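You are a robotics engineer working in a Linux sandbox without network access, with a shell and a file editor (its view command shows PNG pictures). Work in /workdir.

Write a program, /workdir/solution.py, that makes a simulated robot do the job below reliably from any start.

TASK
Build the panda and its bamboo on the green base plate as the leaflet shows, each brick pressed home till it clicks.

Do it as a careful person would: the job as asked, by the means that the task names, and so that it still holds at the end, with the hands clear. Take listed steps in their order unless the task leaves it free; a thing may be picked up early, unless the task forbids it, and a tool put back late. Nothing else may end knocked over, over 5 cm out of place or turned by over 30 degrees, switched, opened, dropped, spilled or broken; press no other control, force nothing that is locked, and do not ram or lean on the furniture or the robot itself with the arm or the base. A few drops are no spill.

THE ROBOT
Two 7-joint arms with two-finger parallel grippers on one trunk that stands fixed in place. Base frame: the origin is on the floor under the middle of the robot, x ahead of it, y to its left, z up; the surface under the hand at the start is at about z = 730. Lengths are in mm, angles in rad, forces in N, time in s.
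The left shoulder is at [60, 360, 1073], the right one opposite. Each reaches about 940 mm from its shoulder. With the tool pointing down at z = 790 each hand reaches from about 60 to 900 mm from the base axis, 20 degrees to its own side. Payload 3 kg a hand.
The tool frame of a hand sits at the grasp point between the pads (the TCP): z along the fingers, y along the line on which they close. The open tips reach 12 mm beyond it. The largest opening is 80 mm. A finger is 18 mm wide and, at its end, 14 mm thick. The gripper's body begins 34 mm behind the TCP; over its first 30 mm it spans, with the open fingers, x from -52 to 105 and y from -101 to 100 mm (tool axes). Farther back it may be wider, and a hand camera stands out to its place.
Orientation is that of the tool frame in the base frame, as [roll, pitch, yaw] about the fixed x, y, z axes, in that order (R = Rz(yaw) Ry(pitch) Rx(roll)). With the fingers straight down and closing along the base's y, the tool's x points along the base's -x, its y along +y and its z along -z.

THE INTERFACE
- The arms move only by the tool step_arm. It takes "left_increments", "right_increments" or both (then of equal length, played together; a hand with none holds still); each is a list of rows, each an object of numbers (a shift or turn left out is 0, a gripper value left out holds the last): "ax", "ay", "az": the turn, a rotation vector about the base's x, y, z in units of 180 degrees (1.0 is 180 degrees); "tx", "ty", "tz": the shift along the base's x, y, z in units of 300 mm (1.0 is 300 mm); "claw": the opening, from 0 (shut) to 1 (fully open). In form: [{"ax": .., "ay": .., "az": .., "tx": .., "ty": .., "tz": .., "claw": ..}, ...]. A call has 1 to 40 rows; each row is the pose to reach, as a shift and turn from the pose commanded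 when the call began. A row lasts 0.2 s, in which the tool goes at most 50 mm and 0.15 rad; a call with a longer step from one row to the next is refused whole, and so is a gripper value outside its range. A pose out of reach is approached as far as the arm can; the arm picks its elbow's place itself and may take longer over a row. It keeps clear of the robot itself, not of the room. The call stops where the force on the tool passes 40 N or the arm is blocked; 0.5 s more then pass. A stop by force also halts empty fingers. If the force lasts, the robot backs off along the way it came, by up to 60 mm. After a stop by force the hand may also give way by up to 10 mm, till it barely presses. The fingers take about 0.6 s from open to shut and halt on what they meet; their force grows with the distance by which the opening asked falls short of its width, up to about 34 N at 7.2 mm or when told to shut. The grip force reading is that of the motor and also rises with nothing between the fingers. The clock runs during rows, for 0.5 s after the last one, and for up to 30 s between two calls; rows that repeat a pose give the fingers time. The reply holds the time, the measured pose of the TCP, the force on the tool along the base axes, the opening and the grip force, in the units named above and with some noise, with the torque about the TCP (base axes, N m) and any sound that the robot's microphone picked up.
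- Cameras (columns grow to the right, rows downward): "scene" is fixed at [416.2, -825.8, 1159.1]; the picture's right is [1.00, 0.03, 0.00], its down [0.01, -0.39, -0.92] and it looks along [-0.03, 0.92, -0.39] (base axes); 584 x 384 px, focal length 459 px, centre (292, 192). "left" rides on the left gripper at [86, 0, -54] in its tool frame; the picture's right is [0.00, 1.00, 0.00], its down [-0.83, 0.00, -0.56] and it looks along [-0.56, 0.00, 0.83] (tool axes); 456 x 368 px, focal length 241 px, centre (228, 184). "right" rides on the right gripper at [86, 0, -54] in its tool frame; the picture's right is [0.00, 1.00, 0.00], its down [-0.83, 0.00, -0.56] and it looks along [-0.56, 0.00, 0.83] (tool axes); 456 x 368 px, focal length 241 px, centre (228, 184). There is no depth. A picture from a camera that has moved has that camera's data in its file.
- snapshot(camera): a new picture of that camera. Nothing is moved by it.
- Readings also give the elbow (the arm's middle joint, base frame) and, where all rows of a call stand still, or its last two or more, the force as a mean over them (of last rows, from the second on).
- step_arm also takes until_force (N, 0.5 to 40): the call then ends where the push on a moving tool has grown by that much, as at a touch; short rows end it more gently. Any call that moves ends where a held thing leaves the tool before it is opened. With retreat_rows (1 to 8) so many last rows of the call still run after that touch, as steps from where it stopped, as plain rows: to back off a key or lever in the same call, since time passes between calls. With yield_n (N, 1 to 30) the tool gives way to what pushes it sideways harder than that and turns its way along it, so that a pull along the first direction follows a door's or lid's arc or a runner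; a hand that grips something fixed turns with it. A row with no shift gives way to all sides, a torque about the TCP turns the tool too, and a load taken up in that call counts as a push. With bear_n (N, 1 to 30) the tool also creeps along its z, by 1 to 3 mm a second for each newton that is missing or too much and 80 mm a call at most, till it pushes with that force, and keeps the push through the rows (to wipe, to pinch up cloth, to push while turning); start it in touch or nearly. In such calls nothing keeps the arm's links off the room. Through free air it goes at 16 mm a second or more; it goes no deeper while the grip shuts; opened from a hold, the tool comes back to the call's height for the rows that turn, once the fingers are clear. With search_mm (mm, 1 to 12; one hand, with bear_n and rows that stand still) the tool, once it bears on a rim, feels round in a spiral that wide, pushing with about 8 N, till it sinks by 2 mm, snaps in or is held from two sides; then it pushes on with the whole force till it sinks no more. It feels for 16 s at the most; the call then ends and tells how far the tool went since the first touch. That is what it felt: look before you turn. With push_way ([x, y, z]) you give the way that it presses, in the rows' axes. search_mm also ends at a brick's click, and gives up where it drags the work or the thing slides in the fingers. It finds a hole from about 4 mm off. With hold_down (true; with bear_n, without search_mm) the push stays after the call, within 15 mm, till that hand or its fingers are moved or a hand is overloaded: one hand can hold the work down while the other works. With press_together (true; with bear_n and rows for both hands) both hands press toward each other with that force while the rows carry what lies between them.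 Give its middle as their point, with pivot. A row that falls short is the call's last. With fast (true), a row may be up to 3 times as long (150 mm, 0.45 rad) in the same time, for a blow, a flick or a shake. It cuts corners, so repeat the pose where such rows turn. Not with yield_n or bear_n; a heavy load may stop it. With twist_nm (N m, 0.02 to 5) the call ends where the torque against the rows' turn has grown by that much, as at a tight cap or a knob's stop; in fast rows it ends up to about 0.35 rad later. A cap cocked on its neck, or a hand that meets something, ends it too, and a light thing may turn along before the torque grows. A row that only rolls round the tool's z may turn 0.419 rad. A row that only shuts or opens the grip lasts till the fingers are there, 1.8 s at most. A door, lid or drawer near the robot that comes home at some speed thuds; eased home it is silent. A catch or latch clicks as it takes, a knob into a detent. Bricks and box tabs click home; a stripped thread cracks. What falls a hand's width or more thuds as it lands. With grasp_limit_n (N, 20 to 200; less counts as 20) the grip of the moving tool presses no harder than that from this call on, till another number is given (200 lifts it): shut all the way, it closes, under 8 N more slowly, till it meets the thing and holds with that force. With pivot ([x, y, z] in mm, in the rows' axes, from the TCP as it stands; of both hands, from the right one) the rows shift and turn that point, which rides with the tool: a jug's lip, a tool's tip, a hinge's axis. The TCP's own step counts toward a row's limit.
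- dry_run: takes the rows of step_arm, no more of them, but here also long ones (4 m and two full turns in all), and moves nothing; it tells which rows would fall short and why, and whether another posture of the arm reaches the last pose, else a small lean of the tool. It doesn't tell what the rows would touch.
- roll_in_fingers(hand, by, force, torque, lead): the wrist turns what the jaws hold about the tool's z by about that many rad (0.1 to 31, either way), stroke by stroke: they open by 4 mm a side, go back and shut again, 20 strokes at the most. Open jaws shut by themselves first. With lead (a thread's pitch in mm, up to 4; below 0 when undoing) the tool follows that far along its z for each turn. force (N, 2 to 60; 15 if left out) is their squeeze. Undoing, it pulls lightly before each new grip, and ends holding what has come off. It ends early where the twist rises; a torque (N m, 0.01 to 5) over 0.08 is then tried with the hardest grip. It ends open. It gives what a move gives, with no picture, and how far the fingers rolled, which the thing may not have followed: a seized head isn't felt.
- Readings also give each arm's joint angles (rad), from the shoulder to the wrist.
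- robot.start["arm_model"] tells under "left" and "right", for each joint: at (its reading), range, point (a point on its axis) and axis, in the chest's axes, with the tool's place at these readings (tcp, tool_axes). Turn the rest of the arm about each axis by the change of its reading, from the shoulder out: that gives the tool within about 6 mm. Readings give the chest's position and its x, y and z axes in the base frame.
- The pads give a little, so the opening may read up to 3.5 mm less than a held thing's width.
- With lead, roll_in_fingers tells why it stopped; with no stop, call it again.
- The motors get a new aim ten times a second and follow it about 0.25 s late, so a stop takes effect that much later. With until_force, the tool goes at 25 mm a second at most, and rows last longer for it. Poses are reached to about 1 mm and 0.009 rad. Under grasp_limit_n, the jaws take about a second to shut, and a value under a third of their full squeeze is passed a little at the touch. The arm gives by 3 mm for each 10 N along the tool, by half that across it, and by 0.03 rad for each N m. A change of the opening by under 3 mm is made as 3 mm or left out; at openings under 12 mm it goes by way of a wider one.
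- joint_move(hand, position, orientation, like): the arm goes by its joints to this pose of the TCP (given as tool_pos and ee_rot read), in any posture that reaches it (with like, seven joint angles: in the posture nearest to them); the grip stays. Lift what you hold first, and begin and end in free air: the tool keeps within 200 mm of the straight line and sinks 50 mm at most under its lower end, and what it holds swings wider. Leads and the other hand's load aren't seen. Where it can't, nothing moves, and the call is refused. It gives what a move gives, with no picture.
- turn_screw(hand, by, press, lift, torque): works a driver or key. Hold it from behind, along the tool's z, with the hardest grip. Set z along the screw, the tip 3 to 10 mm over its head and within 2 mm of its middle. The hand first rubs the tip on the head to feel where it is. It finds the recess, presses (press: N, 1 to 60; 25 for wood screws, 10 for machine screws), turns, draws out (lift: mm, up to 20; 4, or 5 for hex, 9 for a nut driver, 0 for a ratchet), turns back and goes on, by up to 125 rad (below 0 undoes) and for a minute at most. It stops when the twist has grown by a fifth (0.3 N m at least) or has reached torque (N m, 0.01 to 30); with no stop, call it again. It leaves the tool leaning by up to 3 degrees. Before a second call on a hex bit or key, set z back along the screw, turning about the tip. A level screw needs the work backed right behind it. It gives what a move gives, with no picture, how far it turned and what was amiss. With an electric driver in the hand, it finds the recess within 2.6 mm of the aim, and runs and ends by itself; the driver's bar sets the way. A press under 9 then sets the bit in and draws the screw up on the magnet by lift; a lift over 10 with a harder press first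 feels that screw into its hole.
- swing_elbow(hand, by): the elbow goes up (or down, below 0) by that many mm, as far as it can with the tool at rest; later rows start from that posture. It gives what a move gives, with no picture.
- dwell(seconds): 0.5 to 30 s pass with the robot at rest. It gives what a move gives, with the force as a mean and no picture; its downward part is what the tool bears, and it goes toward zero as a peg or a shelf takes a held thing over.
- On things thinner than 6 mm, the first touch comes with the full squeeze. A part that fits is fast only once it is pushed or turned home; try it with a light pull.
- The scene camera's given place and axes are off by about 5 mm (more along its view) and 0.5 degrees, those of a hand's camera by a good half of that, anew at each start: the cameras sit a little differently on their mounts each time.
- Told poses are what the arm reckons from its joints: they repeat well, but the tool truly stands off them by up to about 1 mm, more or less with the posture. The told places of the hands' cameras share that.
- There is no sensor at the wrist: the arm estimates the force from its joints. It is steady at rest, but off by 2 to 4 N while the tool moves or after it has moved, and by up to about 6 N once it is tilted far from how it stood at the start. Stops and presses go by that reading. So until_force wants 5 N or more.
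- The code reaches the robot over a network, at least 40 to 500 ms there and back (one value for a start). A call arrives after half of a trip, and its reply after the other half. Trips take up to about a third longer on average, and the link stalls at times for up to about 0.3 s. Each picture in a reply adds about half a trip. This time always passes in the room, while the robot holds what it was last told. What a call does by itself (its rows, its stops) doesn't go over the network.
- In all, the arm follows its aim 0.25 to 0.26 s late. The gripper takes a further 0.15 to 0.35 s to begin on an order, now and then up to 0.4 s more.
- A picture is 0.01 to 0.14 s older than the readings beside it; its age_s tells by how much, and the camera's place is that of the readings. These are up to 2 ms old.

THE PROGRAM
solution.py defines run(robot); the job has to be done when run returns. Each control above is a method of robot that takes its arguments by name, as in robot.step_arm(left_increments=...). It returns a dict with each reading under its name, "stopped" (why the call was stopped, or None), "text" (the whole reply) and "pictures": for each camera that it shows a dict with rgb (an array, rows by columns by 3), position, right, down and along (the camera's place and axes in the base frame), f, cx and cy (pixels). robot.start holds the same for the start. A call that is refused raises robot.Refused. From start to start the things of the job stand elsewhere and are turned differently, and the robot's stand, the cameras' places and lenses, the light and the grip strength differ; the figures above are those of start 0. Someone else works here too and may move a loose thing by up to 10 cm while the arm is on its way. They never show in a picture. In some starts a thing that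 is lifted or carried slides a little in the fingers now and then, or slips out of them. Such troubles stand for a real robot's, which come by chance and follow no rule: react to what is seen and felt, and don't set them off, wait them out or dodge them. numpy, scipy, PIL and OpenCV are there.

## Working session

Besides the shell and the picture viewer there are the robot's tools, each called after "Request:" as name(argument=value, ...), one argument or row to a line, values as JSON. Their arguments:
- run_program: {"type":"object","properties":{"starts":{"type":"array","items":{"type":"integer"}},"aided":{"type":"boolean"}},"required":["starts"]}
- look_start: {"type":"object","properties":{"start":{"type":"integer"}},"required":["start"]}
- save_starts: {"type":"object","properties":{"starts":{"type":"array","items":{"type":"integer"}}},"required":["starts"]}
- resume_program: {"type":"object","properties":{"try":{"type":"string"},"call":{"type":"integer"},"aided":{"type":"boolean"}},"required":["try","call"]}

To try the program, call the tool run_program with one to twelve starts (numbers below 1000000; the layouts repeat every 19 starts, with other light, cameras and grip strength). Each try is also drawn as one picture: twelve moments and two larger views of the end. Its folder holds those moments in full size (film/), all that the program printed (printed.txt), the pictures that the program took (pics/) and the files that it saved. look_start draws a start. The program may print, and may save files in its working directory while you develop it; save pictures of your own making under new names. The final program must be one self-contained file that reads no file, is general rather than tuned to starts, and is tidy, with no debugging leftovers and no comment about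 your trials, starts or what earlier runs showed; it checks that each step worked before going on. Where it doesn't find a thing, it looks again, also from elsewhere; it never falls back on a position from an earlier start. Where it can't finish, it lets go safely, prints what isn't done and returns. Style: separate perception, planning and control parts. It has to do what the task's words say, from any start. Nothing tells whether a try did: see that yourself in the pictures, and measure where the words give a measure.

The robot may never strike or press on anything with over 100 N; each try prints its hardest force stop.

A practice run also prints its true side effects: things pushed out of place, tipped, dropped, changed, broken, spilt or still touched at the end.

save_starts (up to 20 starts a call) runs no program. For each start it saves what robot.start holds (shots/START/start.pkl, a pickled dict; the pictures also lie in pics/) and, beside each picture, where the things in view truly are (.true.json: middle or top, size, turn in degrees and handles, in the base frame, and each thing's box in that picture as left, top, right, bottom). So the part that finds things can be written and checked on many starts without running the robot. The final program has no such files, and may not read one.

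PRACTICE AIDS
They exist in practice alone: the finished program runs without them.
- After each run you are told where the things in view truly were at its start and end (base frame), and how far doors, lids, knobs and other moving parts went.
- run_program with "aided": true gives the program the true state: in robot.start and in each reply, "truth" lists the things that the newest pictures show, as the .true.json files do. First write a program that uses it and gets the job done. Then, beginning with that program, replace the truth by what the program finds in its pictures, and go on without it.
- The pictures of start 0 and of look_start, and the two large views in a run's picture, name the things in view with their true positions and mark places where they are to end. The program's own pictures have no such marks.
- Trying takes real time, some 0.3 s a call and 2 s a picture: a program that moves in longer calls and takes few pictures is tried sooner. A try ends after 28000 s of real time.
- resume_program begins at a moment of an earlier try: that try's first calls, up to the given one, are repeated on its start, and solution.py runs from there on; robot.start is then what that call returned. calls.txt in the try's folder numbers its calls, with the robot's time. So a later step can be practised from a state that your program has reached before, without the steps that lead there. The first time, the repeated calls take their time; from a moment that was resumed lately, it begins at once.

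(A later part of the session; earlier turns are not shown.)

Request:
run_program(
  starts=[156,157,158,159,160,161,162,163,164,165,166,167],
)

```text
start 156: the program ran to its end; ended at 970 s after 595 calls; force stops 0; side effects: none; picture: runs/040_start156/film.png
truly, at the start (base frame, mm): green base plate middle [554.0, -77.0, 741.0], turned 103.0 degrees; white two-by-two brick middle [579.0, 445.0, 742.0], turned 88.0 degrees; black two-by-four brick middle [489.0, 117.0, 748.0], turned 7.0 degrees; black two-by-four brick middle [705.0, 43.0, 748.0], turned -41.0 degrees; white two-by-two building plate middle [617.0, 206.0, 741.0], turned -114.0 degrees; white two-by-two building plate middle [522.0, 301.0, 741.0], turned -168.0 degrees; white two-by-four brick middle [744.0, 380.0, 747.0], turned -96.0 degrees; black two-by-six brick middle [710.0, -153.0, 748.0], turned 92.0 degrees; white two-by-six brick middle [417.0, -260.0, 748.0], turned -19.0 degrees; white two-by-two brick middle [583.0, -389.0, 748.0], turned -132.0 degrees; black one-by-two brick middle [415.0, 397.0, 748.0], turned -45.0 degrees; black one-by-two brick middle [608.0, 128.0, 748.0], turned -55.0 degrees; white one-by-two brick middle [669.0, -56.0, 748.0], turned 46.0 degrees; white one-by-two brick middle [401.0, 291.0, 748.0], turned -2.0 degrees; white two-by-six brick middle [691.0, -341.0, 748.0], turned -14.0 degrees; black two-by-two brick middle [387.0, -60.0, 748.0], turned 114.0 degrees
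truly, at the end (base frame, mm): green base plate middle [548.0, -67.0, 741.0], turned 104.0 degrees; white two-by-two brick middle [540.0, -102.0, 831.0], turned 14.0 degrees; black two-by-four brick middle [548.0, -67.0, 754.0], turned 14.0 degrees; black two-by-four brick middle [563.0, -129.0, 754.0], turned 14.0 degrees; white two-by-two building plate middle [579.0, -125.0, 767.0], turned -76.0 degrees; white two-by-two building plate middle [563.0, -63.0, 767.0], turned -166.0 degrees; white two-by-four brick middle [540.0, -102.0, 773.0], turned -76.0 degrees; black two-by-six brick middle [540.0, -102.0, 793.0], turned 104.0 degrees; white two-by-six brick middle [540.0, -102.0, 812.0], turned -76.0 degrees; white two-by-two brick middle [540.0, -102.0, 754.0], turned -166.0 degrees; white one-by-two brick middle [530.0, -63.0, 831.0], turned 15.0 degrees; white two-by-six brick middle [540.0, -102.0, 850.0], turned 105.0 degrees; black two-by-two brick middle [548.0, -133.0, 870.0], turned 105.0 degrees; black two-by-two brick middle [532.0, -71.0, 869.0], turned 15.0 degrees; green two-by-two brick middle [547.0, -1.0, 754.0], turned 15.0 degrees; yellow two-by-two brick middle [547.0, -1.0, 774.0], turned 105.0 degrees
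Setback: INJECTED drop beside the panda B.

start 157: the program crashed; ended at 1249 s after 640 calls; force stops 0; side effects: none; picture: runs/040_start157/film.png
truly, at the start (base frame, mm): green base plate middle [432.0, 101.0, 741.0], turned 91.0 degrees; white two-by-two brick middle [370.0, 580.0, 742.0], turned 18.0 degrees; black two-by-four brick middle [570.0, 122.0, 748.0], turned 150.0 degrees; black two-by-four brick middle [520.0, 14.0, 748.0], turned 108.0 degrees; white two-by-two building plate middle [335.0, 276.0, 741.0], turned 148.0 degrees; white two-by-two building plate middle [398.0, 339.0, 741.0], turned 42.0 degrees; white two-by-four brick middle [652.0, 393.0, 746.0], turned -145.0 degrees; black two-by-six brick middle [439.0, -53.0, 748.0], turned 94.0 degrees; white two-by-six brick middle [520.0, -177.0, 748.0], turned 99.0 degrees; white two-by-two brick middle [296.0, -161.0, 748.0], turned 87.0 degrees; black one-by-two brick middle [330.0, 478.0, 748.0], turned -45.0 degrees; black one-by-two brick middle [316.0, 135.0, 748.0], turned 48.0 degrees; white one-by-two brick middle [630.0, -149.0, 748.0], turned 135.0 degrees; white one-by-two brick middle [432.0, 550.0, 742.0], turned 167.0 degrees; white two-by-six brick middle [575.0, -276.0, 748.0], turned 152.0 degrees; black two-by-two brick middle [461.0, -146.0, 748.0], turned 161.0 degrees
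truly, at the end (base frame, mm): green base plate middle [415.0, 102.0, 741.0], turned 75.0 degrees; white two-by-two brick middle [391.0, 75.0, 831.0], turned -105.0 degrees; black two-by-four brick middle [415.0, 102.0, 754.0], turned 165.0 degrees; black two-by-four brick middle [399.0, 40.0, 754.0], turned 165.0 degrees; white two-by-two building plate middle [414.0, 36.0, 767.0], turned 165.0 degrees; white two-by-four brick middle [392.0, 75.0, 773.0], turned 75.0 degrees; black two-by-six brick middle [392.0, 75.0, 793.0], turned 75.0 degrees; white two-by-six brick middle [392.0, 75.0, 812.0], turned 75.0 degrees; white two-by-two brick middle [392.0, 75.0, 754.0], turned 75.0 degrees; black one-by-two brick middle [398.0, 98.0, 831.0], turned -15.0 degrees; black one-by-two brick middle [385.0, 52.0, 831.0], turned -15.0 degrees; white one-by-two brick middle [381.0, 37.0, 831.0], turned 165.0 degrees; white one-by-two brick middle [402.0, 114.0, 831.0], turned -15.0 degrees; white two-by-six brick middle [427.0, 83.0, 784.0], turned -105.0 degrees; black two-by-two brick middle [461.0, -146.0, 748.0], turned 161.0 degrees; black two-by-two brick middle [361.0, 410.0, 748.0], turned -157.0 degrees
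Setback: INJECTED drop beside the panda B.
Setback: INJECTED drop beside the panda F.
Setback: the build came along with the brick.
seat takes too long

start 158: the program crashed; ended at 977 s after 461 calls; force stops 0; side effects: none; picture: runs/040_start158/film.png
truly, at the start (base frame, mm): green base plate middle [662.0, 30.0, 741.0], turned 179.0 degrees; white two-by-two brick middle [549.0, 480.0, 746.0], turned 20.0 degrees; black two-by-four brick middle [474.0, 181.0, 748.0], turned -79.0 degrees; black two-by-four brick middle [694.0, -87.0, 748.0], turned 75.0 degrees; white two-by-two building plate middle [650.0, 156.0, 741.0], turned 26.0 degrees; white two-by-two building plate middle [646.0, 295.0, 741.0], turned -5.0 degrees; white two-by-four brick middle [715.0, 453.0, 748.0], turned 9.0 degrees; black two-by-six brick middle [514.0, -188.0, 748.0], turned -145.0 degrees; white two-by-six brick middle [487.0, -292.0, 748.0], turned 81.0 degrees; white two-by-two brick middle [609.0, -331.0, 748.0], turned -23.0 degrees; black one-by-two brick middle [500.0, 404.0, 748.0], turned 110.0 degrees; black one-by-two brick middle [440.0, 479.0, 746.0], turned 121.0 degrees; white one-by-two brick middle [751.0, -235.0, 748.0], turned 155.0 degrees; white one-by-two brick middle [660.0, 361.0, 748.0], turned 147.0 degrees; white two-by-six brick middle [759.0, -333.0, 748.0], turned 103.0 degrees; black two-by-two brick middle [794.0, 104.0, 747.0], turned -8.0 degrees
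truly, at the end (base frame, mm): green base plate middle [650.0, 32.0, 741.0], turned 178.0 degrees; white two-by-two brick middle [682.0, 15.0, 831.0], turned -2.0 degrees; black two-by-four brick middle [650.0, 32.0, 754.0], turned -92.0 degrees; black two-by-four brick middle [714.0, 30.0, 754.0], turned 88.0 degrees; white two-by-two building plate middle [715.0, 46.0, 767.0], turned -2.0 degrees; white two-by-two building plate middle [651.0, 48.0, 767.0], turned -2.0 degrees; white two-by-four brick middle [682.0, 15.0, 773.0], turned -2.0 degrees; black two-by-six brick middle [682.0, 14.0, 793.0], turned 178.0 degrees; white two-by-six brick middle [682.0, 14.0, 812.0], turned 178.0 degrees; white two-by-two brick middle [682.0, 15.0, 754.0], turned -2.0 degrees; black one-by-two brick middle [706.0, 14.0, 831.0], turned 88.0 degrees; black one-by-two brick middle [680.0, 48.0, 756.0], turned 88.0 degrees; white one-by-two brick middle [751.0, -235.0, 748.0], turned 155.0 degrees; white two-by-six brick middle [759.0, -333.0, 748.0], turned 103.0 degrees; black two-by-two brick middle [794.0, 105.0, 747.0], turned -7.0 degrees; black two-by-two brick middle [633.0, 477.0, 746.0], turned -11.0 degrees
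Setback: INJECTED drop beside the panda F.
seat takes too long

start 159: the program ran to its end; ended at 774 s after 489 calls; force stops 0; side effects: none; picture: runs/040_start159/film.png
truly, at the start (base frame, mm): green base plate middle [580.0, -132.0, 741.0], turned -90.0 degrees; white two-by-two brick middle [614.0, 393.0, 748.0], turned 158.0 degrees; black two-by-four brick middle [563.0, 131.0, 748.0], turned -143.0 degrees; black two-by-four brick middle [721.0, -132.0, 748.0], turned -118.0 degrees; white two-by-two building plate middle [669.0, -20.0, 741.0], turned -30.0 degrees; white two-by-two building plate middle [593.0, 267.0, 741.0], turned 55.0 degrees; white two-by-four brick middle [768.0, 357.0, 745.0], turned -140.0 degrees; black two-by-six brick middle [447.0, 69.0, 748.0], turned -50.0 degrees; white two-by-six brick middle [442.0, -367.0, 748.0], turned 125.0 degrees; white two-by-two brick middle [563.0, -318.0, 748.0], turned 120.0 degrees; black one-by-two brick middle [401.0, 339.0, 748.0], turned -12.0 degrees; black one-by-two brick middle [746.0, 136.0, 746.0], turned 142.0 degrees; white one-by-two brick middle [523.0, 442.0, 742.0], turned 8.0 degrees; white two-by-six brick middle [700.0, -402.0, 748.0], turned 175.0 degrees; black two-by-two brick middle [422.0, -230.0, 748.0], turned 158.0 degrees; black two-by-two brick middle [426.0, 438.0, 745.0], turned -56.0 degrees
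truly, at the end (base frame, mm): green base plate middle [577.0, -132.0, 741.0], turned -89.0 degrees; white two-by-two brick middle [562.0, -164.0, 831.0], turned 91.0 degrees; black two-by-four brick middle [577.0, -132.0, 754.0], turned -179.0 degrees; black two-by-four brick middle [578.0, -196.0, 754.0], turned 1.0 degrees; white two-by-two building plate middle [594.0, -196.0, 767.0], turned 1.0 degrees; white two-by-two building plate middle [593.0, -132.0, 767.0], turned 91.0 degrees; white two-by-four brick middle [562.0, -165.0, 773.0], turned 91.0 degrees; black two-by-six brick middle [562.0, -164.0, 793.0], turned -89.0 degrees; white two-by-six brick middle [562.0, -164.0, 812.0], turned 91.0 degrees; white two-by-two brick middle [562.0, -165.0, 754.0], turned 91.0 degrees; black one-by-two brick middle [562.0, -188.0, 831.0], turned 1.0 degrees; white one-by-two brick middle [562.0, -204.0, 831.0], turned 2.0 degrees; white one-by-two brick middle [561.0, -124.0, 831.0], turned -179.0 degrees; white two-by-six brick middle [562.0, -164.0, 850.0], turned -89.0 degrees; black two-by-two brick middle [562.0, -196.0, 870.0], turned -179.0 degrees; black two-by-two brick middle [561.0, -132.0, 869.0], turned -89.0 degrees
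Setback: INJECTED drop beside the panda R.

start 160: the program ran to its end; ended at 898 s after 468 calls; force stops 0; side effects: none; picture: runs/040_start160/film.png
truly, at the start (base frame, mm): green base plate middle [438.0, -213.0, 741.0], turned -176.0 degrees; white two-by-two brick middle [471.0, 218.0, 748.0], turned 134.0 degrees; black two-by-four brick middle [614.0, 103.0, 748.0], turned -120.0 degrees; black two-by-four brick middle [610.0, -273.0, 748.0], turned -30.0 degrees; white two-by-two building plate middle [583.0, 30.0, 741.0], turned -5.0 degrees; white two-by-two building plate middle [400.0, 318.0, 741.0], turned -154.0 degrees; white two-by-four brick middle [532.0, 377.0, 747.0], turned 144.0 degrees; black two-by-six brick middle [566.0, -179.0, 748.0], turned -76.0 degrees; white two-by-six brick middle [416.0, -435.0, 748.0], turned -1.0 degrees; white two-by-two brick middle [499.0, -459.0, 748.0], turned 81.0 degrees; black one-by-two brick middle [319.0, 203.0, 748.0], turned -126.0 degrees; black one-by-two brick middle [433.0, 109.0, 748.0], turned 172.0 degrees; white one-by-two brick middle [304.0, -248.0, 748.0], turned 11.0 degrees; white one-by-two brick middle [322.0, 345.0, 748.0], turned -167.0 degrees; white two-by-six brick middle [607.0, -437.0, 748.0], turned -55.0 degrees; black two-by-two brick middle [597.0, -17.0, 748.0], turned 97.0 degrees
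truly, at the end (base frame, mm): green base plate middle [474.0, -204.0, 741.0], turned -177.0 degrees; white two-by-two brick middle [441.0, -190.0, 831.0], turned -177.0 degrees; black two-by-four brick middle [474.0, -204.0, 754.0], turned -87.0 degrees; black two-by-four brick middle [410.0, -208.0, 754.0], turned 93.0 degrees; white two-by-two building plate middle [411.0, -224.0, 767.0], turned 3.0 degrees; white two-by-two building plate middle [475.0, -220.0, 767.0], turned -177.0 degrees; white two-by-four brick middle [441.0, -190.0, 773.0], turned 3.0 degrees; black two-by-six brick middle [441.0, -190.0, 793.0], turned -177.0 degrees; white two-by-six brick middle [441.0, -190.0, 812.0], turned 3.0 degrees; white two-by-two brick middle [441.0, -190.0, 754.0], turned 93.0 degrees; black one-by-two brick middle [465.0, -189.0, 831.0], turned -86.0 degrees; black one-by-two brick middle [417.0, -191.0, 831.0], turned -86.0 degrees; white one-by-two brick middle [481.0, -188.0, 831.0], turned -87.0 degrees; white one-by-two brick middle [401.0, -192.0, 831.0], turned 93.0 degrees; white two-by-six brick middle [441.0, -190.0, 850.0], turned 3.0 degrees; black two-by-two brick middle [409.0, -192.0, 869.0], turned 93.0 degrees
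Setback: INJECTED drop beside the panda L.

start 161: the program crashed; ended at 1323 s after 705 calls; force stops 0; side effects: panda is still touched; picture: runs/040_start161/film.png
truly, at the start (base frame, mm): green base plate middle [409.0, -72.0, 741.0], turned -105.0 degrees; white two-by-two brick middle [462.0, 490.0, 745.0], turned -105.0 degrees; black two-by-four brick middle [488.0, 196.0, 748.0], turned 129.0 degrees; black two-by-four brick middle [294.0, 2.0, 748.0], turned -179.0 degrees; white two-by-two building plate middle [561.0, 221.0, 741.0], turned 2.0 degrees; white two-by-two building plate middle [391.0, 487.0, 739.0], turned -140.0 degrees; white two-by-four brick middle [531.0, 432.0, 748.0], turned -153.0 degrees; black two-by-six brick middle [589.0, -52.0, 748.0], turned -69.0 degrees; white two-by-six brick middle [319.0, -244.0, 748.0], turned 76.0 degrees; white two-by-two brick middle [382.0, -334.0, 748.0], turned -159.0 degrees; black one-by-two brick middle [247.0, 447.0, 748.0], turned 122.0 degrees; black one-by-two brick middle [539.0, 132.0, 748.0], turned -161.0 degrees; white one-by-two brick middle [520.0, -141.0, 748.0], turned 37.0 degrees; white one-by-two brick middle [268.0, 379.0, 748.0], turned -120.0 degrees; white two-by-six brick middle [530.0, -295.0, 748.0], turned -94.0 degrees; black two-by-two brick middle [546.0, 88.0, 748.0], turned 5.0 degrees
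truly, at the end (base frame, mm): green base plate middle [453.0, -42.0, 741.0], turned -105.0 degrees; white two-by-two brick middle [430.0, -69.0, 831.0], turned 165.0 degrees; black two-by-four brick middle [453.0, -42.0, 754.0], turned 165.0 degrees; black two-by-four brick middle [437.0, -104.0, 754.0], turned 165.0 degrees; white two-by-two building plate middle [452.0, -108.0, 767.0], turned 75.0 degrees; white two-by-two building plate middle [469.0, -46.0, 767.0], turned 165.0 degrees; white two-by-four brick middle [430.0, -69.0, 773.0], turned -105.0 degrees; black two-by-six brick middle [430.0, -69.0, 793.0], turned -105.0 degrees; white two-by-six brick middle [290.0, -301.0, 748.0], turned 75.0 degrees; white two-by-two brick middle [430.0, -69.0, 754.0], turned 165.0 degrees; black one-by-two brick middle [424.0, -92.0, 831.0], turned -15.0 degrees; black one-by-two brick middle [436.0, -46.0, 831.0], turned 165.0 degrees; white one-by-two brick middle [419.0, -108.0, 831.0], turned -15.0 degrees; white one-by-two brick middle [440.0, -31.0, 831.0], turned 165.0 degrees; white two-by-six brick middle [430.0, -69.0, 812.0], turned -105.0 degrees; black two-by-two brick middle [354.0, 393.0, 748.0], turned -121.0 degrees
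Setback: INJECTED drop beside the panda L.
Setback: INJECTED drop beside the panda B.
Setback: the fingers missed the brick.
Setback: the fingers missed the brick.
Setback: the fingers missed the brick.
Setback: the fingers missed the brick.
seat takes too long

start 162: the program ran to its end; ended at 855 s after 509 calls; force stops 0; side effects: none; picture: runs/040_start162/film.png
truly, at the start (base frame, mm): green base plate middle [480.0, -123.0, 741.0], turned 1.0 degrees; white two-by-two brick middle [522.0, 306.0, 748.0], turned 36.0 degrees; black two-by-four brick middle [535.0, 106.0, 748.0], turned 79.0 degrees; black two-by-four brick middle [686.0, -321.0, 748.0], turned -89.0 degrees; white two-by-two building plate middle [751.0, 139.0, 739.0], turned -109.0 degrees; white two-by-two building plate middle [607.0, 317.0, 741.0], turned -149.0 degrees; white two-by-four brick middle [732.0, 213.0, 748.0], turned -113.0 degrees; black two-by-six brick middle [527.0, -310.0, 748.0], turned -89.0 degrees; white two-by-six brick middle [473.0, -490.0, 748.0], turned -179.0 degrees; white two-by-two brick middle [569.0, -438.0, 748.0], turned 174.0 degrees; black one-by-two brick middle [552.0, 253.0, 748.0], turned -60.0 degrees; black one-by-two brick middle [385.0, 19.0, 748.0], turned 120.0 degrees; white one-by-two brick middle [722.0, -216.0, 748.0], turned -37.0 degrees; white one-by-two brick middle [406.0, 317.0, 748.0], turned 144.0 degrees; white two-by-six brick middle [723.0, -491.0, 748.0], turned 81.0 degrees; black two-by-two brick middle [649.0, -192.0, 748.0], turned -25.0 degrees
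truly, at the end (base frame, mm): green base plate middle [465.0, -184.0, 741.0], turned 2.0 degrees; white two-by-two brick middle [432.0, -169.0, 831.0], turned 2.0 degrees; black two-by-four brick middle [465.0, -184.0, 754.0], turned 92.0 degrees; black two-by-four brick middle [401.0, -186.0, 754.0], turned -88.0 degrees; white two-by-two building plate middle [402.0, -202.0, 767.0], turned -178.0 degrees; white two-by-two building plate middle [465.0, -200.0, 767.0], turned 92.0 degrees; white two-by-four brick middle [433.0, -169.0, 773.0], turned -178.0 degrees; black two-by-six brick middle [432.0, -169.0, 793.0], turned 2.0 degrees; white two-by-six brick middle [432.0, -169.0, 812.0], turned -178.0 degrees; white two-by-two brick middle [433.0, -169.0, 754.0], turned -88.0 degrees; black one-by-two brick middle [456.0, -168.0, 831.0], turned -89.0 degrees; black one-by-two brick middle [408.0, -169.0, 831.0], turned 92.0 degrees; white one-by-two brick middle [472.0, -167.0, 831.0], turned 92.0 degrees; white two-by-six brick middle [432.0, -168.0, 850.0], turned -178.0 degrees; black two-by-two brick middle [400.0, -169.0, 869.0], turned 2.0 degrees; black two-by-two brick middle [464.0, -167.0, 870.0], turned -88.0 degrees

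start 163: the program ran to its end; ended at 983 s after 518 calls; force stops 0; side effects: none; picture: runs/040_start163/film.png
truly, at the start (base frame, mm): green base plate middle [405.0, 86.0, 741.0], turned 91.0 degrees; white two-by-two brick middle [258.0, 516.0, 748.0], turned 55.0 degrees; black two-by-four brick middle [571.0, 181.0, 748.0], turned -6.0 degrees; black two-by-four brick middle [556.0, -2.0, 748.0], turned -106.0 degrees; white two-by-two building plate middle [492.0, 209.0, 741.0], turned -112.0 degrees; white two-by-two building plate middle [428.0, 376.0, 741.0], turned -65.0 degrees; white two-by-four brick middle [524.0, 500.0, 748.0], turned -30.0 degrees; black two-by-six brick middle [432.0, -62.0, 748.0], turned -116.0 degrees; white two-by-six brick middle [361.0, -209.0, 748.0], turned 178.0 degrees; white two-by-two brick middle [445.0, -279.0, 748.0], turned 20.0 degrees; black one-by-two brick middle [258.0, 422.0, 748.0], turned -73.0 degrees; black one-by-two brick middle [296.0, 86.0, 748.0], turned -14.0 degrees; white one-by-two brick middle [293.0, 201.0, 748.0], turned -137.0 degrees; white one-by-two brick middle [240.0, 383.0, 748.0], turned 180.0 degrees; white two-by-six brick middle [539.0, -243.0, 748.0], turned 157.0 degrees; black two-by-two brick middle [601.0, 75.0, 746.0], turned -56.0 degrees
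truly, at the end (base frame, mm): green base plate middle [401.0, 132.0, 741.0], turned 91.0 degrees; white two-by-two brick middle [386.0, 100.0, 831.0], turned 92.0 degrees; black two-by-four brick middle [401.0, 132.0, 754.0], turned 1.0 degrees; black two-by-four brick middle [402.0, 68.0, 754.0], turned 1.0 degrees; white two-by-two building plate middle [418.0, 69.0, 767.0], turned -89.0 degrees; white two-by-two building plate middle [417.0, 133.0, 767.0], turned -89.0 degrees; white two-by-four brick middle [385.0, 100.0, 773.0], turned -89.0 degrees; black two-by-six brick middle [385.0, 100.0, 793.0], turned -89.0 degrees; white two-by-six brick middle [385.0, 100.0, 812.0], turned 91.0 degrees; white two-by-two brick middle [385.0, 100.0, 754.0], turned 1.0 degrees; white two-by-six brick middle [386.0, 100.0, 850.0], turned 92.0 degrees; black two-by-two brick middle [385.0, 132.0, 869.0], turned -88.0 degrees; black two-by-two brick middle [387.0, 68.0, 869.0], turned -88.0 degrees; green two-by-two brick middle [415.0, 196.0, 793.0], turned 91.0 degrees; yellow two-by-two brick middle [415.0, 196.0, 773.0], turned -179.0 degrees; green two-by-two brick middle [415.0, 196.0, 754.0], turned -88.0 degrees
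Setback: INJECTED drop beside the panda L.

start 164: the program ran to its end; ended at 967 s after 566 calls; force stops 0; side effects: none; picture: runs/040_start164/film.png
truly, at the start (base frame, mm): green base plate middle [471.0, -137.0, 741.0], turned -167.0 degrees; white two-by-two brick middle [449.0, 375.0, 747.0], turned 48.0 degrees; black two-by-four brick middle [650.0, -69.0, 748.0], turned -88.0 degrees; black two-by-four brick middle [727.0, -223.0, 748.0], turned -1.0 degrees; white two-by-two building plate middle [709.0, 169.0, 741.0], turned -13.0 degrees; white two-by-two building plate middle [541.0, 377.0, 740.0], turned -100.0 degrees; white two-by-four brick middle [694.0, 270.0, 748.0], turned 132.0 degrees; black two-by-six brick middle [448.0, 4.0, 748.0], turned 97.0 degrees; white two-by-six brick middle [512.0, -301.0, 748.0], turned -63.0 degrees; white two-by-two brick middle [496.0, -437.0, 748.0], turned -88.0 degrees; black one-by-two brick middle [569.0, 194.0, 748.0], turned -11.0 degrees; black one-by-two brick middle [737.0, 115.0, 748.0], turned 125.0 degrees; white one-by-two brick middle [397.0, 106.0, 748.0], turned 173.0 degrees; white one-by-two brick middle [392.0, 262.0, 748.0], turned -57.0 degrees; white two-by-six brick middle [670.0, -459.0, 748.0], turned -119.0 degrees; black two-by-two brick middle [411.0, -249.0, 748.0], turned 36.0 degrees
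truly, at the end (base frame, mm): green base plate middle [465.0, -130.0, 741.0], turned -165.0 degrees; white two-by-two brick middle [430.0, -122.0, 831.0], turned 15.0 degrees; black two-by-four brick middle [403.0, -146.0, 754.0], turned -75.0 degrees; black two-by-four brick middle [465.0, -130.0, 754.0], turned -75.0 degrees; white two-by-two building plate middle [408.0, -162.0, 767.0], turned 15.0 degrees; white two-by-two building plate middle [470.0, -145.0, 767.0], turned -165.0 degrees; white two-by-four brick middle [430.0, -123.0, 773.0], turned 15.0 degrees; black two-by-six brick middle [430.0, -123.0, 793.0], turned 15.0 degrees; white two-by-six brick middle [430.0, -122.0, 812.0], turned 15.0 degrees; white two-by-two brick middle [430.0, -123.0, 754.0], turned 15.0 degrees; white one-by-two brick middle [392.0, -132.0, 831.0], turned 105.0 degrees; white two-by-six brick middle [430.0, -122.0, 850.0], turned -165.0 degrees; black two-by-two brick middle [399.0, -130.0, 869.0], turned 105.0 degrees; black two-by-two brick middle [461.0, -114.0, 869.0], turned 15.0 degrees; green two-by-two brick middle [531.0, -129.0, 793.0], turned 14.0 degrees; yellow two-by-two brick middle [531.0, -129.0, 773.0], turned 105.0 degrees
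Setback: the brick slipped out of the fingers.

start 165: the program crashed; ended at 713 s after 343 calls; force stops 1, the hardest at 40 N; side effects: panda is still touched; picture: runs/040_start165/film.png
truly, at the start (base frame, mm): green base plate middle [515.0, 146.0, 741.0], turned 70.0 degrees; white two-by-two brick middle [599.0, 518.0, 746.0], turned 123.0 degrees; black two-by-four brick middle [729.0, 263.0, 748.0], turned -27.0 degrees; black two-by-four brick middle [678.0, 27.0, 748.0], turned 134.0 degrees; white two-by-two building plate middle [640.0, 306.0, 741.0], turned 18.0 degrees; white two-by-two building plate middle [614.0, 444.0, 741.0], turned 26.0 degrees; white two-by-four brick middle [744.0, 497.0, 748.0], turned 0.0 degrees; black two-by-six brick middle [704.0, 112.0, 748.0], turned 4.0 degrees; white two-by-six brick middle [523.0, -305.0, 748.0], turned 85.0 degrees; white two-by-two brick middle [439.0, -266.0, 748.0], turned 165.0 degrees; black one-by-two brick middle [521.0, 457.0, 748.0], turned -142.0 degrees; black one-by-two brick middle [595.0, 288.0, 748.0], turned -106.0 degrees; white one-by-two brick middle [380.0, 86.0, 747.0], turned 145.0 degrees; white one-by-two brick middle [478.0, 349.0, 748.0], turned -176.0 degrees; white two-by-six brick middle [690.0, -267.0, 748.0], turned 2.0 degrees; black two-by-two brick middle [655.0, 195.0, 748.0], turned -153.0 degrees
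truly, at the end (base frame, mm): green base plate middle [512.0, 146.0, 741.0], turned 70.0 degrees; white two-by-two brick middle [599.0, 519.0, 746.0], turned 123.0 degrees; black two-by-four brick middle [512.0, 146.0, 754.0], turned -20.0 degrees; black two-by-four brick middle [490.0, 86.0, 754.0], turned 160.0 degrees; white two-by-two building plate middle [505.0, 81.0, 767.0], turned -20.0 degrees; white two-by-two building plate middle [527.0, 141.0, 767.0], turned 70.0 degrees; white two-by-four brick middle [485.0, 122.0, 773.0], turned -110.0 degrees; black two-by-six brick middle [485.0, 122.0, 793.0], turned -110.0 degrees; white two-by-six brick middle [523.0, -305.0, 748.0], turned 85.0 degrees; white two-by-two brick middle [485.0, 122.0, 754.0], turned -110.0 degrees; black one-by-two brick middle [521.0, 457.0, 748.0], turned -142.0 degrees; black one-by-two brick middle [595.0, 288.0, 748.0], turned -106.0 degrees; white one-by-two brick middle [459.0, 14.0, 748.0], turned 147.0 degrees; white one-by-two brick middle [478.0, 349.0, 748.0], turned -176.0 degrees; white two-by-six brick middle [456.0, 156.0, 754.0], turned 69.0 degrees; black two-by-two brick middle [655.0, 195.0, 748.0], turned -153.0 degrees
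Setback: INJECTED drop beside the panda B.
Setback: a finger met something on its way down.
Setback: a finger met something on its way down.
Setback: a finger met something on its way down.
Setback: a finger met something on its way down.
Setback: a finger met something on its way down.
too many setbacks

start 166: the program ran to its end; ended at 941 s after 479 calls; force stops 0; side effects: none; picture: runs/040_start166/film.png
truly, at the start (base frame, mm): green base plate middle [600.0, -48.0, 741.0], turned -80.0 degrees; white two-by-two brick middle [622.0, 428.0, 746.0], turned 111.0 degrees; black two-by-four brick middle [485.0, 157.0, 748.0], turned 123.0 degrees; black two-by-four brick middle [740.0, 133.0, 748.0], turned 33.0 degrees; white two-by-two building plate middle [607.0, 166.0, 741.0], turned -36.0 degrees; white two-by-two building plate middle [629.0, 273.0, 741.0], turned 152.0 degrees; white two-by-four brick middle [763.0, 274.0, 748.0], turned 66.0 degrees; black two-by-six brick middle [747.0, -88.0, 748.0], turned 125.0 degrees; white two-by-six brick middle [484.0, -363.0, 748.0], turned 101.0 degrees; white two-by-two brick middle [592.0, -401.0, 748.0], turned 109.0 degrees; black one-by-two brick middle [483.0, 269.0, 748.0], turned -173.0 degrees; black one-by-two brick middle [449.0, -121.0, 748.0], turned -30.0 degrees; white one-by-two brick middle [562.0, 110.0, 748.0], turned 2.0 degrees; white one-by-two brick middle [473.0, 472.0, 742.0], turned 98.0 degrees; white two-by-six brick middle [720.0, -355.0, 748.0], turned 114.0 degrees; black two-by-two brick middle [753.0, 28.0, 748.0], turned 167.0 degrees
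truly, at the end (base frame, mm): green base plate middle [590.0, -37.0, 741.0], turned -80.0 degrees; black two-by-four brick middle [590.0, -37.0, 754.0], turned -170.0 degrees; black two-by-four brick middle [600.0, -100.0, 754.0], turned 10.0 degrees; white two-by-two building plate middle [616.0, -97.0, 767.0], turned 10.0 degrees; white two-by-two building plate middle [606.0, -34.0, 767.0], turned -170.0 degrees; white two-by-four brick middle [579.0, -71.0, 773.0], turned 100.0 degrees; black two-by-six brick middle [579.0, -71.0, 793.0], turned 100.0 degrees; white two-by-six brick middle [579.0, -71.0, 850.0], turned 100.0 degrees; white two-by-six brick middle [579.0, -71.0, 812.0], turned 99.0 degrees; black two-by-two brick middle [584.0, -103.0, 870.0], turned -170.0 degrees; black two-by-two brick middle [573.0, -40.0, 869.0], turned -80.0 degrees; green two-by-two brick middle [595.0, 29.0, 754.0], turned -170.0 degrees; yellow two-by-two brick middle [595.0, 29.0, 773.0], turned -80.0 degrees; green two-by-two brick middle [595.0, 29.0, 793.0], turned 10.0 degrees; yellow sock middle [655.0, 544.0, 755.0], its own corners (two of the hem, then the upper outer ends) [[677.0, 572.0, 737.0], [648.0, 496.0, 738.0], [661.0, 497.0, 746.0], [599.0, 519.0, 752.0]], the middle of its top edge [652.0, 570.0, 762.0], 31% lying open; yellow sock middle [661.0, 621.0, 753.0], its own corners (two of the hem, then the upper outer ends) [[731.0, 625.0, 740.0], [637.0, 651.0, 756.0], [643.0, 614.0, 736.0], [638.0, 574.0, 738.0]], the middle of its top edge [694.0, 612.0, 767.0], 32% lying open
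Setback: INJECTED drop beside the panda R.

start 167: the program crashed; ended at 1075 s after 602 calls; force stops 0; side effects: none; picture: runs/040_start167/film.png
truly, at the start (base frame, mm): green base plate middle [417.0, 97.0, 741.0], turned -116.0 degrees; white two-by-two brick middle [354.0, 363.0, 748.0], turned -106.0 degrees; black two-by-four brick middle [503.0, -99.0, 748.0], turned 101.0 degrees; black two-by-four brick middle [617.0, -167.0, 748.0], turned -27.0 degrees; white two-by-two building plate middle [690.0, 44.0, 741.0], turned 10.0 degrees; white two-by-two building plate middle [481.0, 406.0, 741.0], turned -88.0 degrees; white two-by-four brick middle [683.0, 293.0, 748.0], turned -130.0 degrees; black two-by-six brick middle [397.0, -95.0, 748.0], turned -161.0 degrees; white two-by-six brick middle [371.0, -273.0, 748.0], turned 101.0 degrees; white two-by-two brick middle [555.0, -270.0, 748.0], turned 127.0 degrees; black one-by-two brick middle [444.0, 347.0, 748.0], turned 103.0 degrees; black one-by-two brick middle [642.0, 228.0, 748.0], turned -174.0 degrees; white one-by-two brick middle [679.0, -151.0, 748.0], turned -78.0 degrees; white one-by-two brick middle [355.0, 435.0, 742.0], turned 148.0 degrees; white two-by-six brick middle [631.0, -359.0, 748.0], turned 78.0 degrees; black two-by-two brick middle [563.0, 76.0, 748.0], turned 105.0 degrees
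truly, at the end (base frame, mm): green base plate middle [416.0, 107.0, 741.0], turned -115.0 degrees; black two-by-four brick middle [388.0, 49.0, 754.0], turned -25.0 degrees; black two-by-four brick middle [416.0, 107.0, 754.0], turned -25.0 degrees; white two-by-two building plate middle [403.0, 42.0, 767.0], turned -25.0 degrees; white two-by-two building plate middle [430.0, 100.0, 767.0], turned 155.0 degrees; white two-by-four brick middle [388.0, 85.0, 773.0], turned -115.0 degrees; black two-by-six brick middle [388.0, 85.0, 793.0], turned 65.0 degrees; white two-by-six brick middle [388.0, 85.0, 812.0], turned 65.0 degrees; white two-by-two brick middle [387.0, 85.0, 831.0], turned 155.0 degrees; black one-by-two brick middle [377.0, 63.0, 831.0], turned -25.0 degrees; black one-by-two brick middle [398.0, 106.0, 831.0], turned 155.0 degrees; white one-by-two brick middle [417.0, 74.0, 762.0], turned 155.0 degrees; white one-by-two brick middle [371.0, 48.0, 831.0], turned 155.0 degrees; white two-by-six brick middle [631.0, -359.0, 748.0], turned 78.0 degrees; black two-by-two brick middle [563.0, 76.0, 748.0], turned 105.0 degrees; green two-by-two brick middle [672.0, -99.0, 748.0], turned -10.0 degrees
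Setback: the brick slipped out of the fingers.
Setback: INJECTED drop beside the panda L.
Setback: INJECTED drop beside the panda F.
Setback: a white 1x2 brick isn't to be found.
seat takes too long
```

```bash
cd /workdir && ls && cat mk.sh && wc -l src/*
```

```text
al.py
base.py
debug.py
dev.py
ed.py
exp1.py
exp2.py
exp3.py
hs.py
lat.py
lat2.py
lean.py
lg
loc.py
loc2.py
mk.sh
net
pics
res.py
runs
sheet.py
shots
solution.py
src
st
start0
t.py
t2.py
unused.py
v
x_bear.py
x_fault.py
x_head.py
x_lean.py
x_press.py
x_pry.py
x_q.py
x_reach.py
x_res.py
x_retreat.py
x_stick.py
x_wedge.py
#!/bin/bash
# mk.sh [final]: builds solution.py from src
cd /workdir
python3 - "$1" <<'PY'
import glob,sys
s='\n\n\n'.join(open(f).read().strip('\n') for f in sorted(glob.glob('src/[a-y]_*.py')))+'\n'
if sys.argv[1]!='final': s+=open('debug.py').read()
if sys.argv[1] not in ('','final'): s+=open(sys.argv[1]).read()
open('solution.py','w').write(s)
PY
mkdir -p /tmp/imp && cd /tmp/imp && python3 -c "import runpy; runpy.run_path('/workdir/solution.py')" && python3 -m pyflakes /workdir/solution.py 2>/dev/null | head
   203 src/a_model.py
   308 src/b_edges.py
   151 src/c_colour.py
   122 src/d_table.py
   317 src/e_locate.py
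   176 src/h_path.py
   367 src/i_grips.py
   175 src/m_arm.py
   229 src/n_scout.py
   443 src/o_builder.py
  2491 total
```

```bash
cd /workdir && ./st 040 | cut -c1-220 | head -120
```

```text
040_start156
12 W1x2 L CLICK, POP p(-0.1 -0.4 -0.2) CLICK k[12]0.1 31s
14 B2x2 R p(0.7 0.3 3.5) HANGF p(-1 -0.4 3.9) HANGF p(1.3 0.1 4) HANGF !CTED drop beside the pan EXF EXT R-reloc down EXT R-reloc down EXT R-reloc down EXT R CLICK p(-0.2 0.6 -0) 265s
16 G2x2 L CLICK, POP p(0.1 0.2 0.6) CLICK k[16]-0.1 34s
17 O2x2 L p(-0.7 0.8 4.3) HANGF p(-1.3 -0.7 5.1) HANGF CLICK p(0.6 0.1 0.3) 36s
18 G2x2 R p(0.1 -0.2 4.6) HANGF p(-1 -0.6 5.2) HANGF p(0.8 0 4.8) HANGF p(0.4 0.9 5.2) HANGF p(-0.2 -2.2 5.2) HANGF p(-1.4 -0.1 4.6) HANGF CLICK p(1.7 0.4 1) LEAN[-0 0.1] 80s
19 E2x2
040_start157
 5 W2x2p L slid(-0.1 -1.7 -0.1) p(-0.1 0.4 3.7) HANGF p(-1.9 0.1 4) HANGF p(0.9 -0 0.4) CLICK k[5]0.0 44s
10 B1x2 L slid(-0.2 -1.8 0) LEAN[-0.8 0] p(-0.7 -0.4 4.9) HANGF LEAN[-0.9 0.1] THUD !CTED drop beside the pan EXT L-reloc down EXT R-reloc down EXT L-reloc down EXT R slid(-0.4 -1.8 -0) p(0.6 -0.7 -0.1) CLICK k[10]-0.3 2
11 W1x2 R slid(-0.2 -1.6 -0) LEAN[-0.9 0.1] CLICK p(-1.6 -0.6 0.2) 19s
13 W2x6 R !CTED drop beside the pan EXT L-reloc HANGT !build came along with th SEARCH EXT EXT EXT EXT EXT EXT EXT EXT EXT EXT
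040_start158
10 B1x2 L-reloc down L THUD !CTED drop beside the pan EXT EXT EXT EXT EXT EXT EXT EXT EXT EXT EXT EXT
040_start159
 8 W2x2 L NONE EXT L CLICK p(0.1 -0.6 0.4) 51s
12 W1x2 L !CTED drop beside the pan EXT L-reloc HANGF down L CLICK p(-0.6 -0.2 -0.2) 98s
17 O2x2 L p(-0.5 0.4 4.5) HANGF p(-1 0.6 4.2) HANGF CLICK p(0.9 0.4 0.2) 36s
18 G2x2 R CLICK p(-0.4 0.4 0.5) LEAN[0.3 -0] 33s
19 E2x2
040_start160
12 W1x2 L-reloc down L !CTED drop beside the pan EXT L-reloc R EXT R CLICK p(-1.2 -0.4 0.2) 183s
17 O2x2 L-reloc down L slid(-0 -1.4 -0) p(0.3 0 3.9) HANGF p(-1.3 -0.7 4.4) HANGF p(0.8 -0.3 4.3) HANGF CLICK p(0.1 0.5 0.3) 81s
18 G2x2 L slid(-0.3 -1.4 -0) CLICK p(0.2 0.6 0.7) LEAN[0 0] 36s
19 E2x2
040_start161
 5 W2x2p L-reloc L-reloc down L slid(-0.1 -2.2 0) p(-0.2 0.6 1) CLICK k[5]0.0 57s
 7 W2x6 L NONE EXT R p(0.4 -0.3 2.8) r2.6 r1.9 r1.6 r0.8 CLICK k[7]0.2 83s
 8 W2x2 L-reloc down L p(-1 0 4.3) HANGF p(-1.5 -0.1 4.4) HANGF p(-0.1 -0.3 3.7) HANGF p(-0.7 1.2 4) HANGF p(0.1 -0.9 3.6) HANGF p(-3.6 -0.4 3.9) HANGF p(1.5 -0 4.7) HANGF down L CLICK p(-0.1 0.2 0.6) 132s
 9 B1x2 L !CTED drop beside the pan EXT L-reloc down L CLICK p(0.1 0.5 0.1) 108s
10 B1x2 R EXT R CLICK p(1.1 0 -0) 78s
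12 W1x2 R slid(-1.7 -0.6 -0.1) p(0.8 0.4 4.2) HANGF THUD !CTED drop beside the pan EXF EXT R-reloc !fingers missed the brick EXF EXF EXT R-reloc !fingers missed the brick EXF EXT R-reloc !fingers missed the brick EXF EXT
040_start162
 9 B1x2 L CLICK p(1.1 -0.3 0.5) POP CLICK k[9]-0.1 31s
16 G2x2 R slid(-0.4 -1.6 -0) p(0.7 0.1 4.2) HANGF p(-1.2 0.7 4) HANGF p(1.3 -0.5 3.8) HANGF p(-0.4 1.4 4) HANGF CLICK p(0 -0.6 0.1) 67s
18 G2x2 L slid(-0.2 -1.6 -0) CLICK p(0.1 0.6 0.3) LEAN[0 0.1] 33s
19 E2x2
040_start163
 5 W2x2p L NONE EXT L slid(-0.3 -1.9 0.1) p(-0.1 -0.8 1.1) CLICK k[5]0.1 69s
 7 W2x6 L p(0.2 -0.4 2.8) r2.4 r1.9 r1.5 r0.6 slid(0.2 -0.2 14.4) CLICK k[7]0.1 44s
 8 W2x2 L !CTED drop beside the pan EXT R EXT R CLICK p(0.6 -0 -0) 138s
13 W2x6 L LEAN[-0.8 0.4] p(-0.4 0.7 1.7) r1.3 r0.6 CLICK k[13]0.3 42s
17 O2x2 L slid(-0.3 -1.9 -0) p(-0.8 0.3 4) HANGF p(-2.2 0.3 4.1) HANGF CLICK p(0.5 0.2 0.6) 44s
18 G2x2 R-reloc down L CLICK p(0.4 0.2 0.1) POP CLICK k[18]0.4 LEAN[-0 0] 70s
19 E2x2
040_start164
 0 W2x2 R p(0.3 0.6 3.8) HANGF p(-1.2 0.8 4.1) HANGF p(1.4 0.6 4.3) HANGF p(-0.2 1 4.2) HANGF p(-1.2 -0.7 3.9) HANGF p(-2.3 -0.1 4.1) HANGF p(1.6 0.3 4.2) HANGF down R CLICK p(0.1 -0.6 -0.1) 121s
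 1 B2x4 R NONE EXT R p(0.1 -0.3 0.2) CLICK k[1]0.2 69s
 2 B2x4 R R-reloc down R CLICK p(0.4 0.6 0.4) 48s
 8 W2x2 L L-reloc down L CLICK p(0.7 -0.9 0.3) 48s
12 W1x2 L !brick slipped out of the EXT L-reloc down EXT L p(0 -0.2 0.6) CLICK k[12]-0.3 124s
17 O2x2 R p(0.2 0.8 4.2) HANGF p(-1.1 0.3 4.4) HANGF CLICK p(0.1 -0.2 0.1) 45s
18 G2x2 R CLICK p(-0.1 -0.2 0.5) LEAN[-0.1 0.1] 29s
19 E2x2
040_start165
 0 W2x2 SHUTIN R-reloc down R CLICK p(-0.1 0.3 -0.1) 61s
 7 W2x6 R p(-1.7 0.7 5) r5 r4.7 r4.6 r4.4 HANGF !CTED drop beside the pan EXT L-reloc !nger met something on it EXT L-reloc !nger met something on it EXT L-reloc !nger met something on it EXT R-reloc !nger met something 
040_start166
 9 B1x2 L p(-1 -0.4 4.4) HANGF p(-1 -0.1 4.9) HANGF CLICK p(1 -0.3 0.7) 45s
11 W1x2 L p(1 0.2 0.2) slid(15.1 1.2 -0) CLICK k[11]-0.2 38s
14 B2x2 L !CTED drop beside the pan EXF EXT L-reloc HANGF down L CLICK p(-0.2 -0.2 0.6) 134s
18 G2x2 L p(0.1 -0.3 3.9) HANGF p(-1.4 -0.5 4.9) HANGF p(0.6 -0.5 0.5) CLICK LEAN[0 0.1] 51s
19 E2x2
040_start167
 5 W2x2p L !brick slipped out of the EXT L-reloc HANGF down L slid(2.3 -0.6 -54.6) CLICK p(0.3 -0.3 -0.8) 91s
 8 W2x2 R !CTED drop beside the pan EXT R-reloc down R CLICK p(0.2 -0.1 0.4) 86s
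12 W1x2 L-reloc down L !CTED drop beside the pan EXF EXT EXF EXT EXF EXT EXF EXT EXF EXT EXF EXF EXF EXF EXF !ite 1x2 brick isn't to b EXF EXT EXF
```

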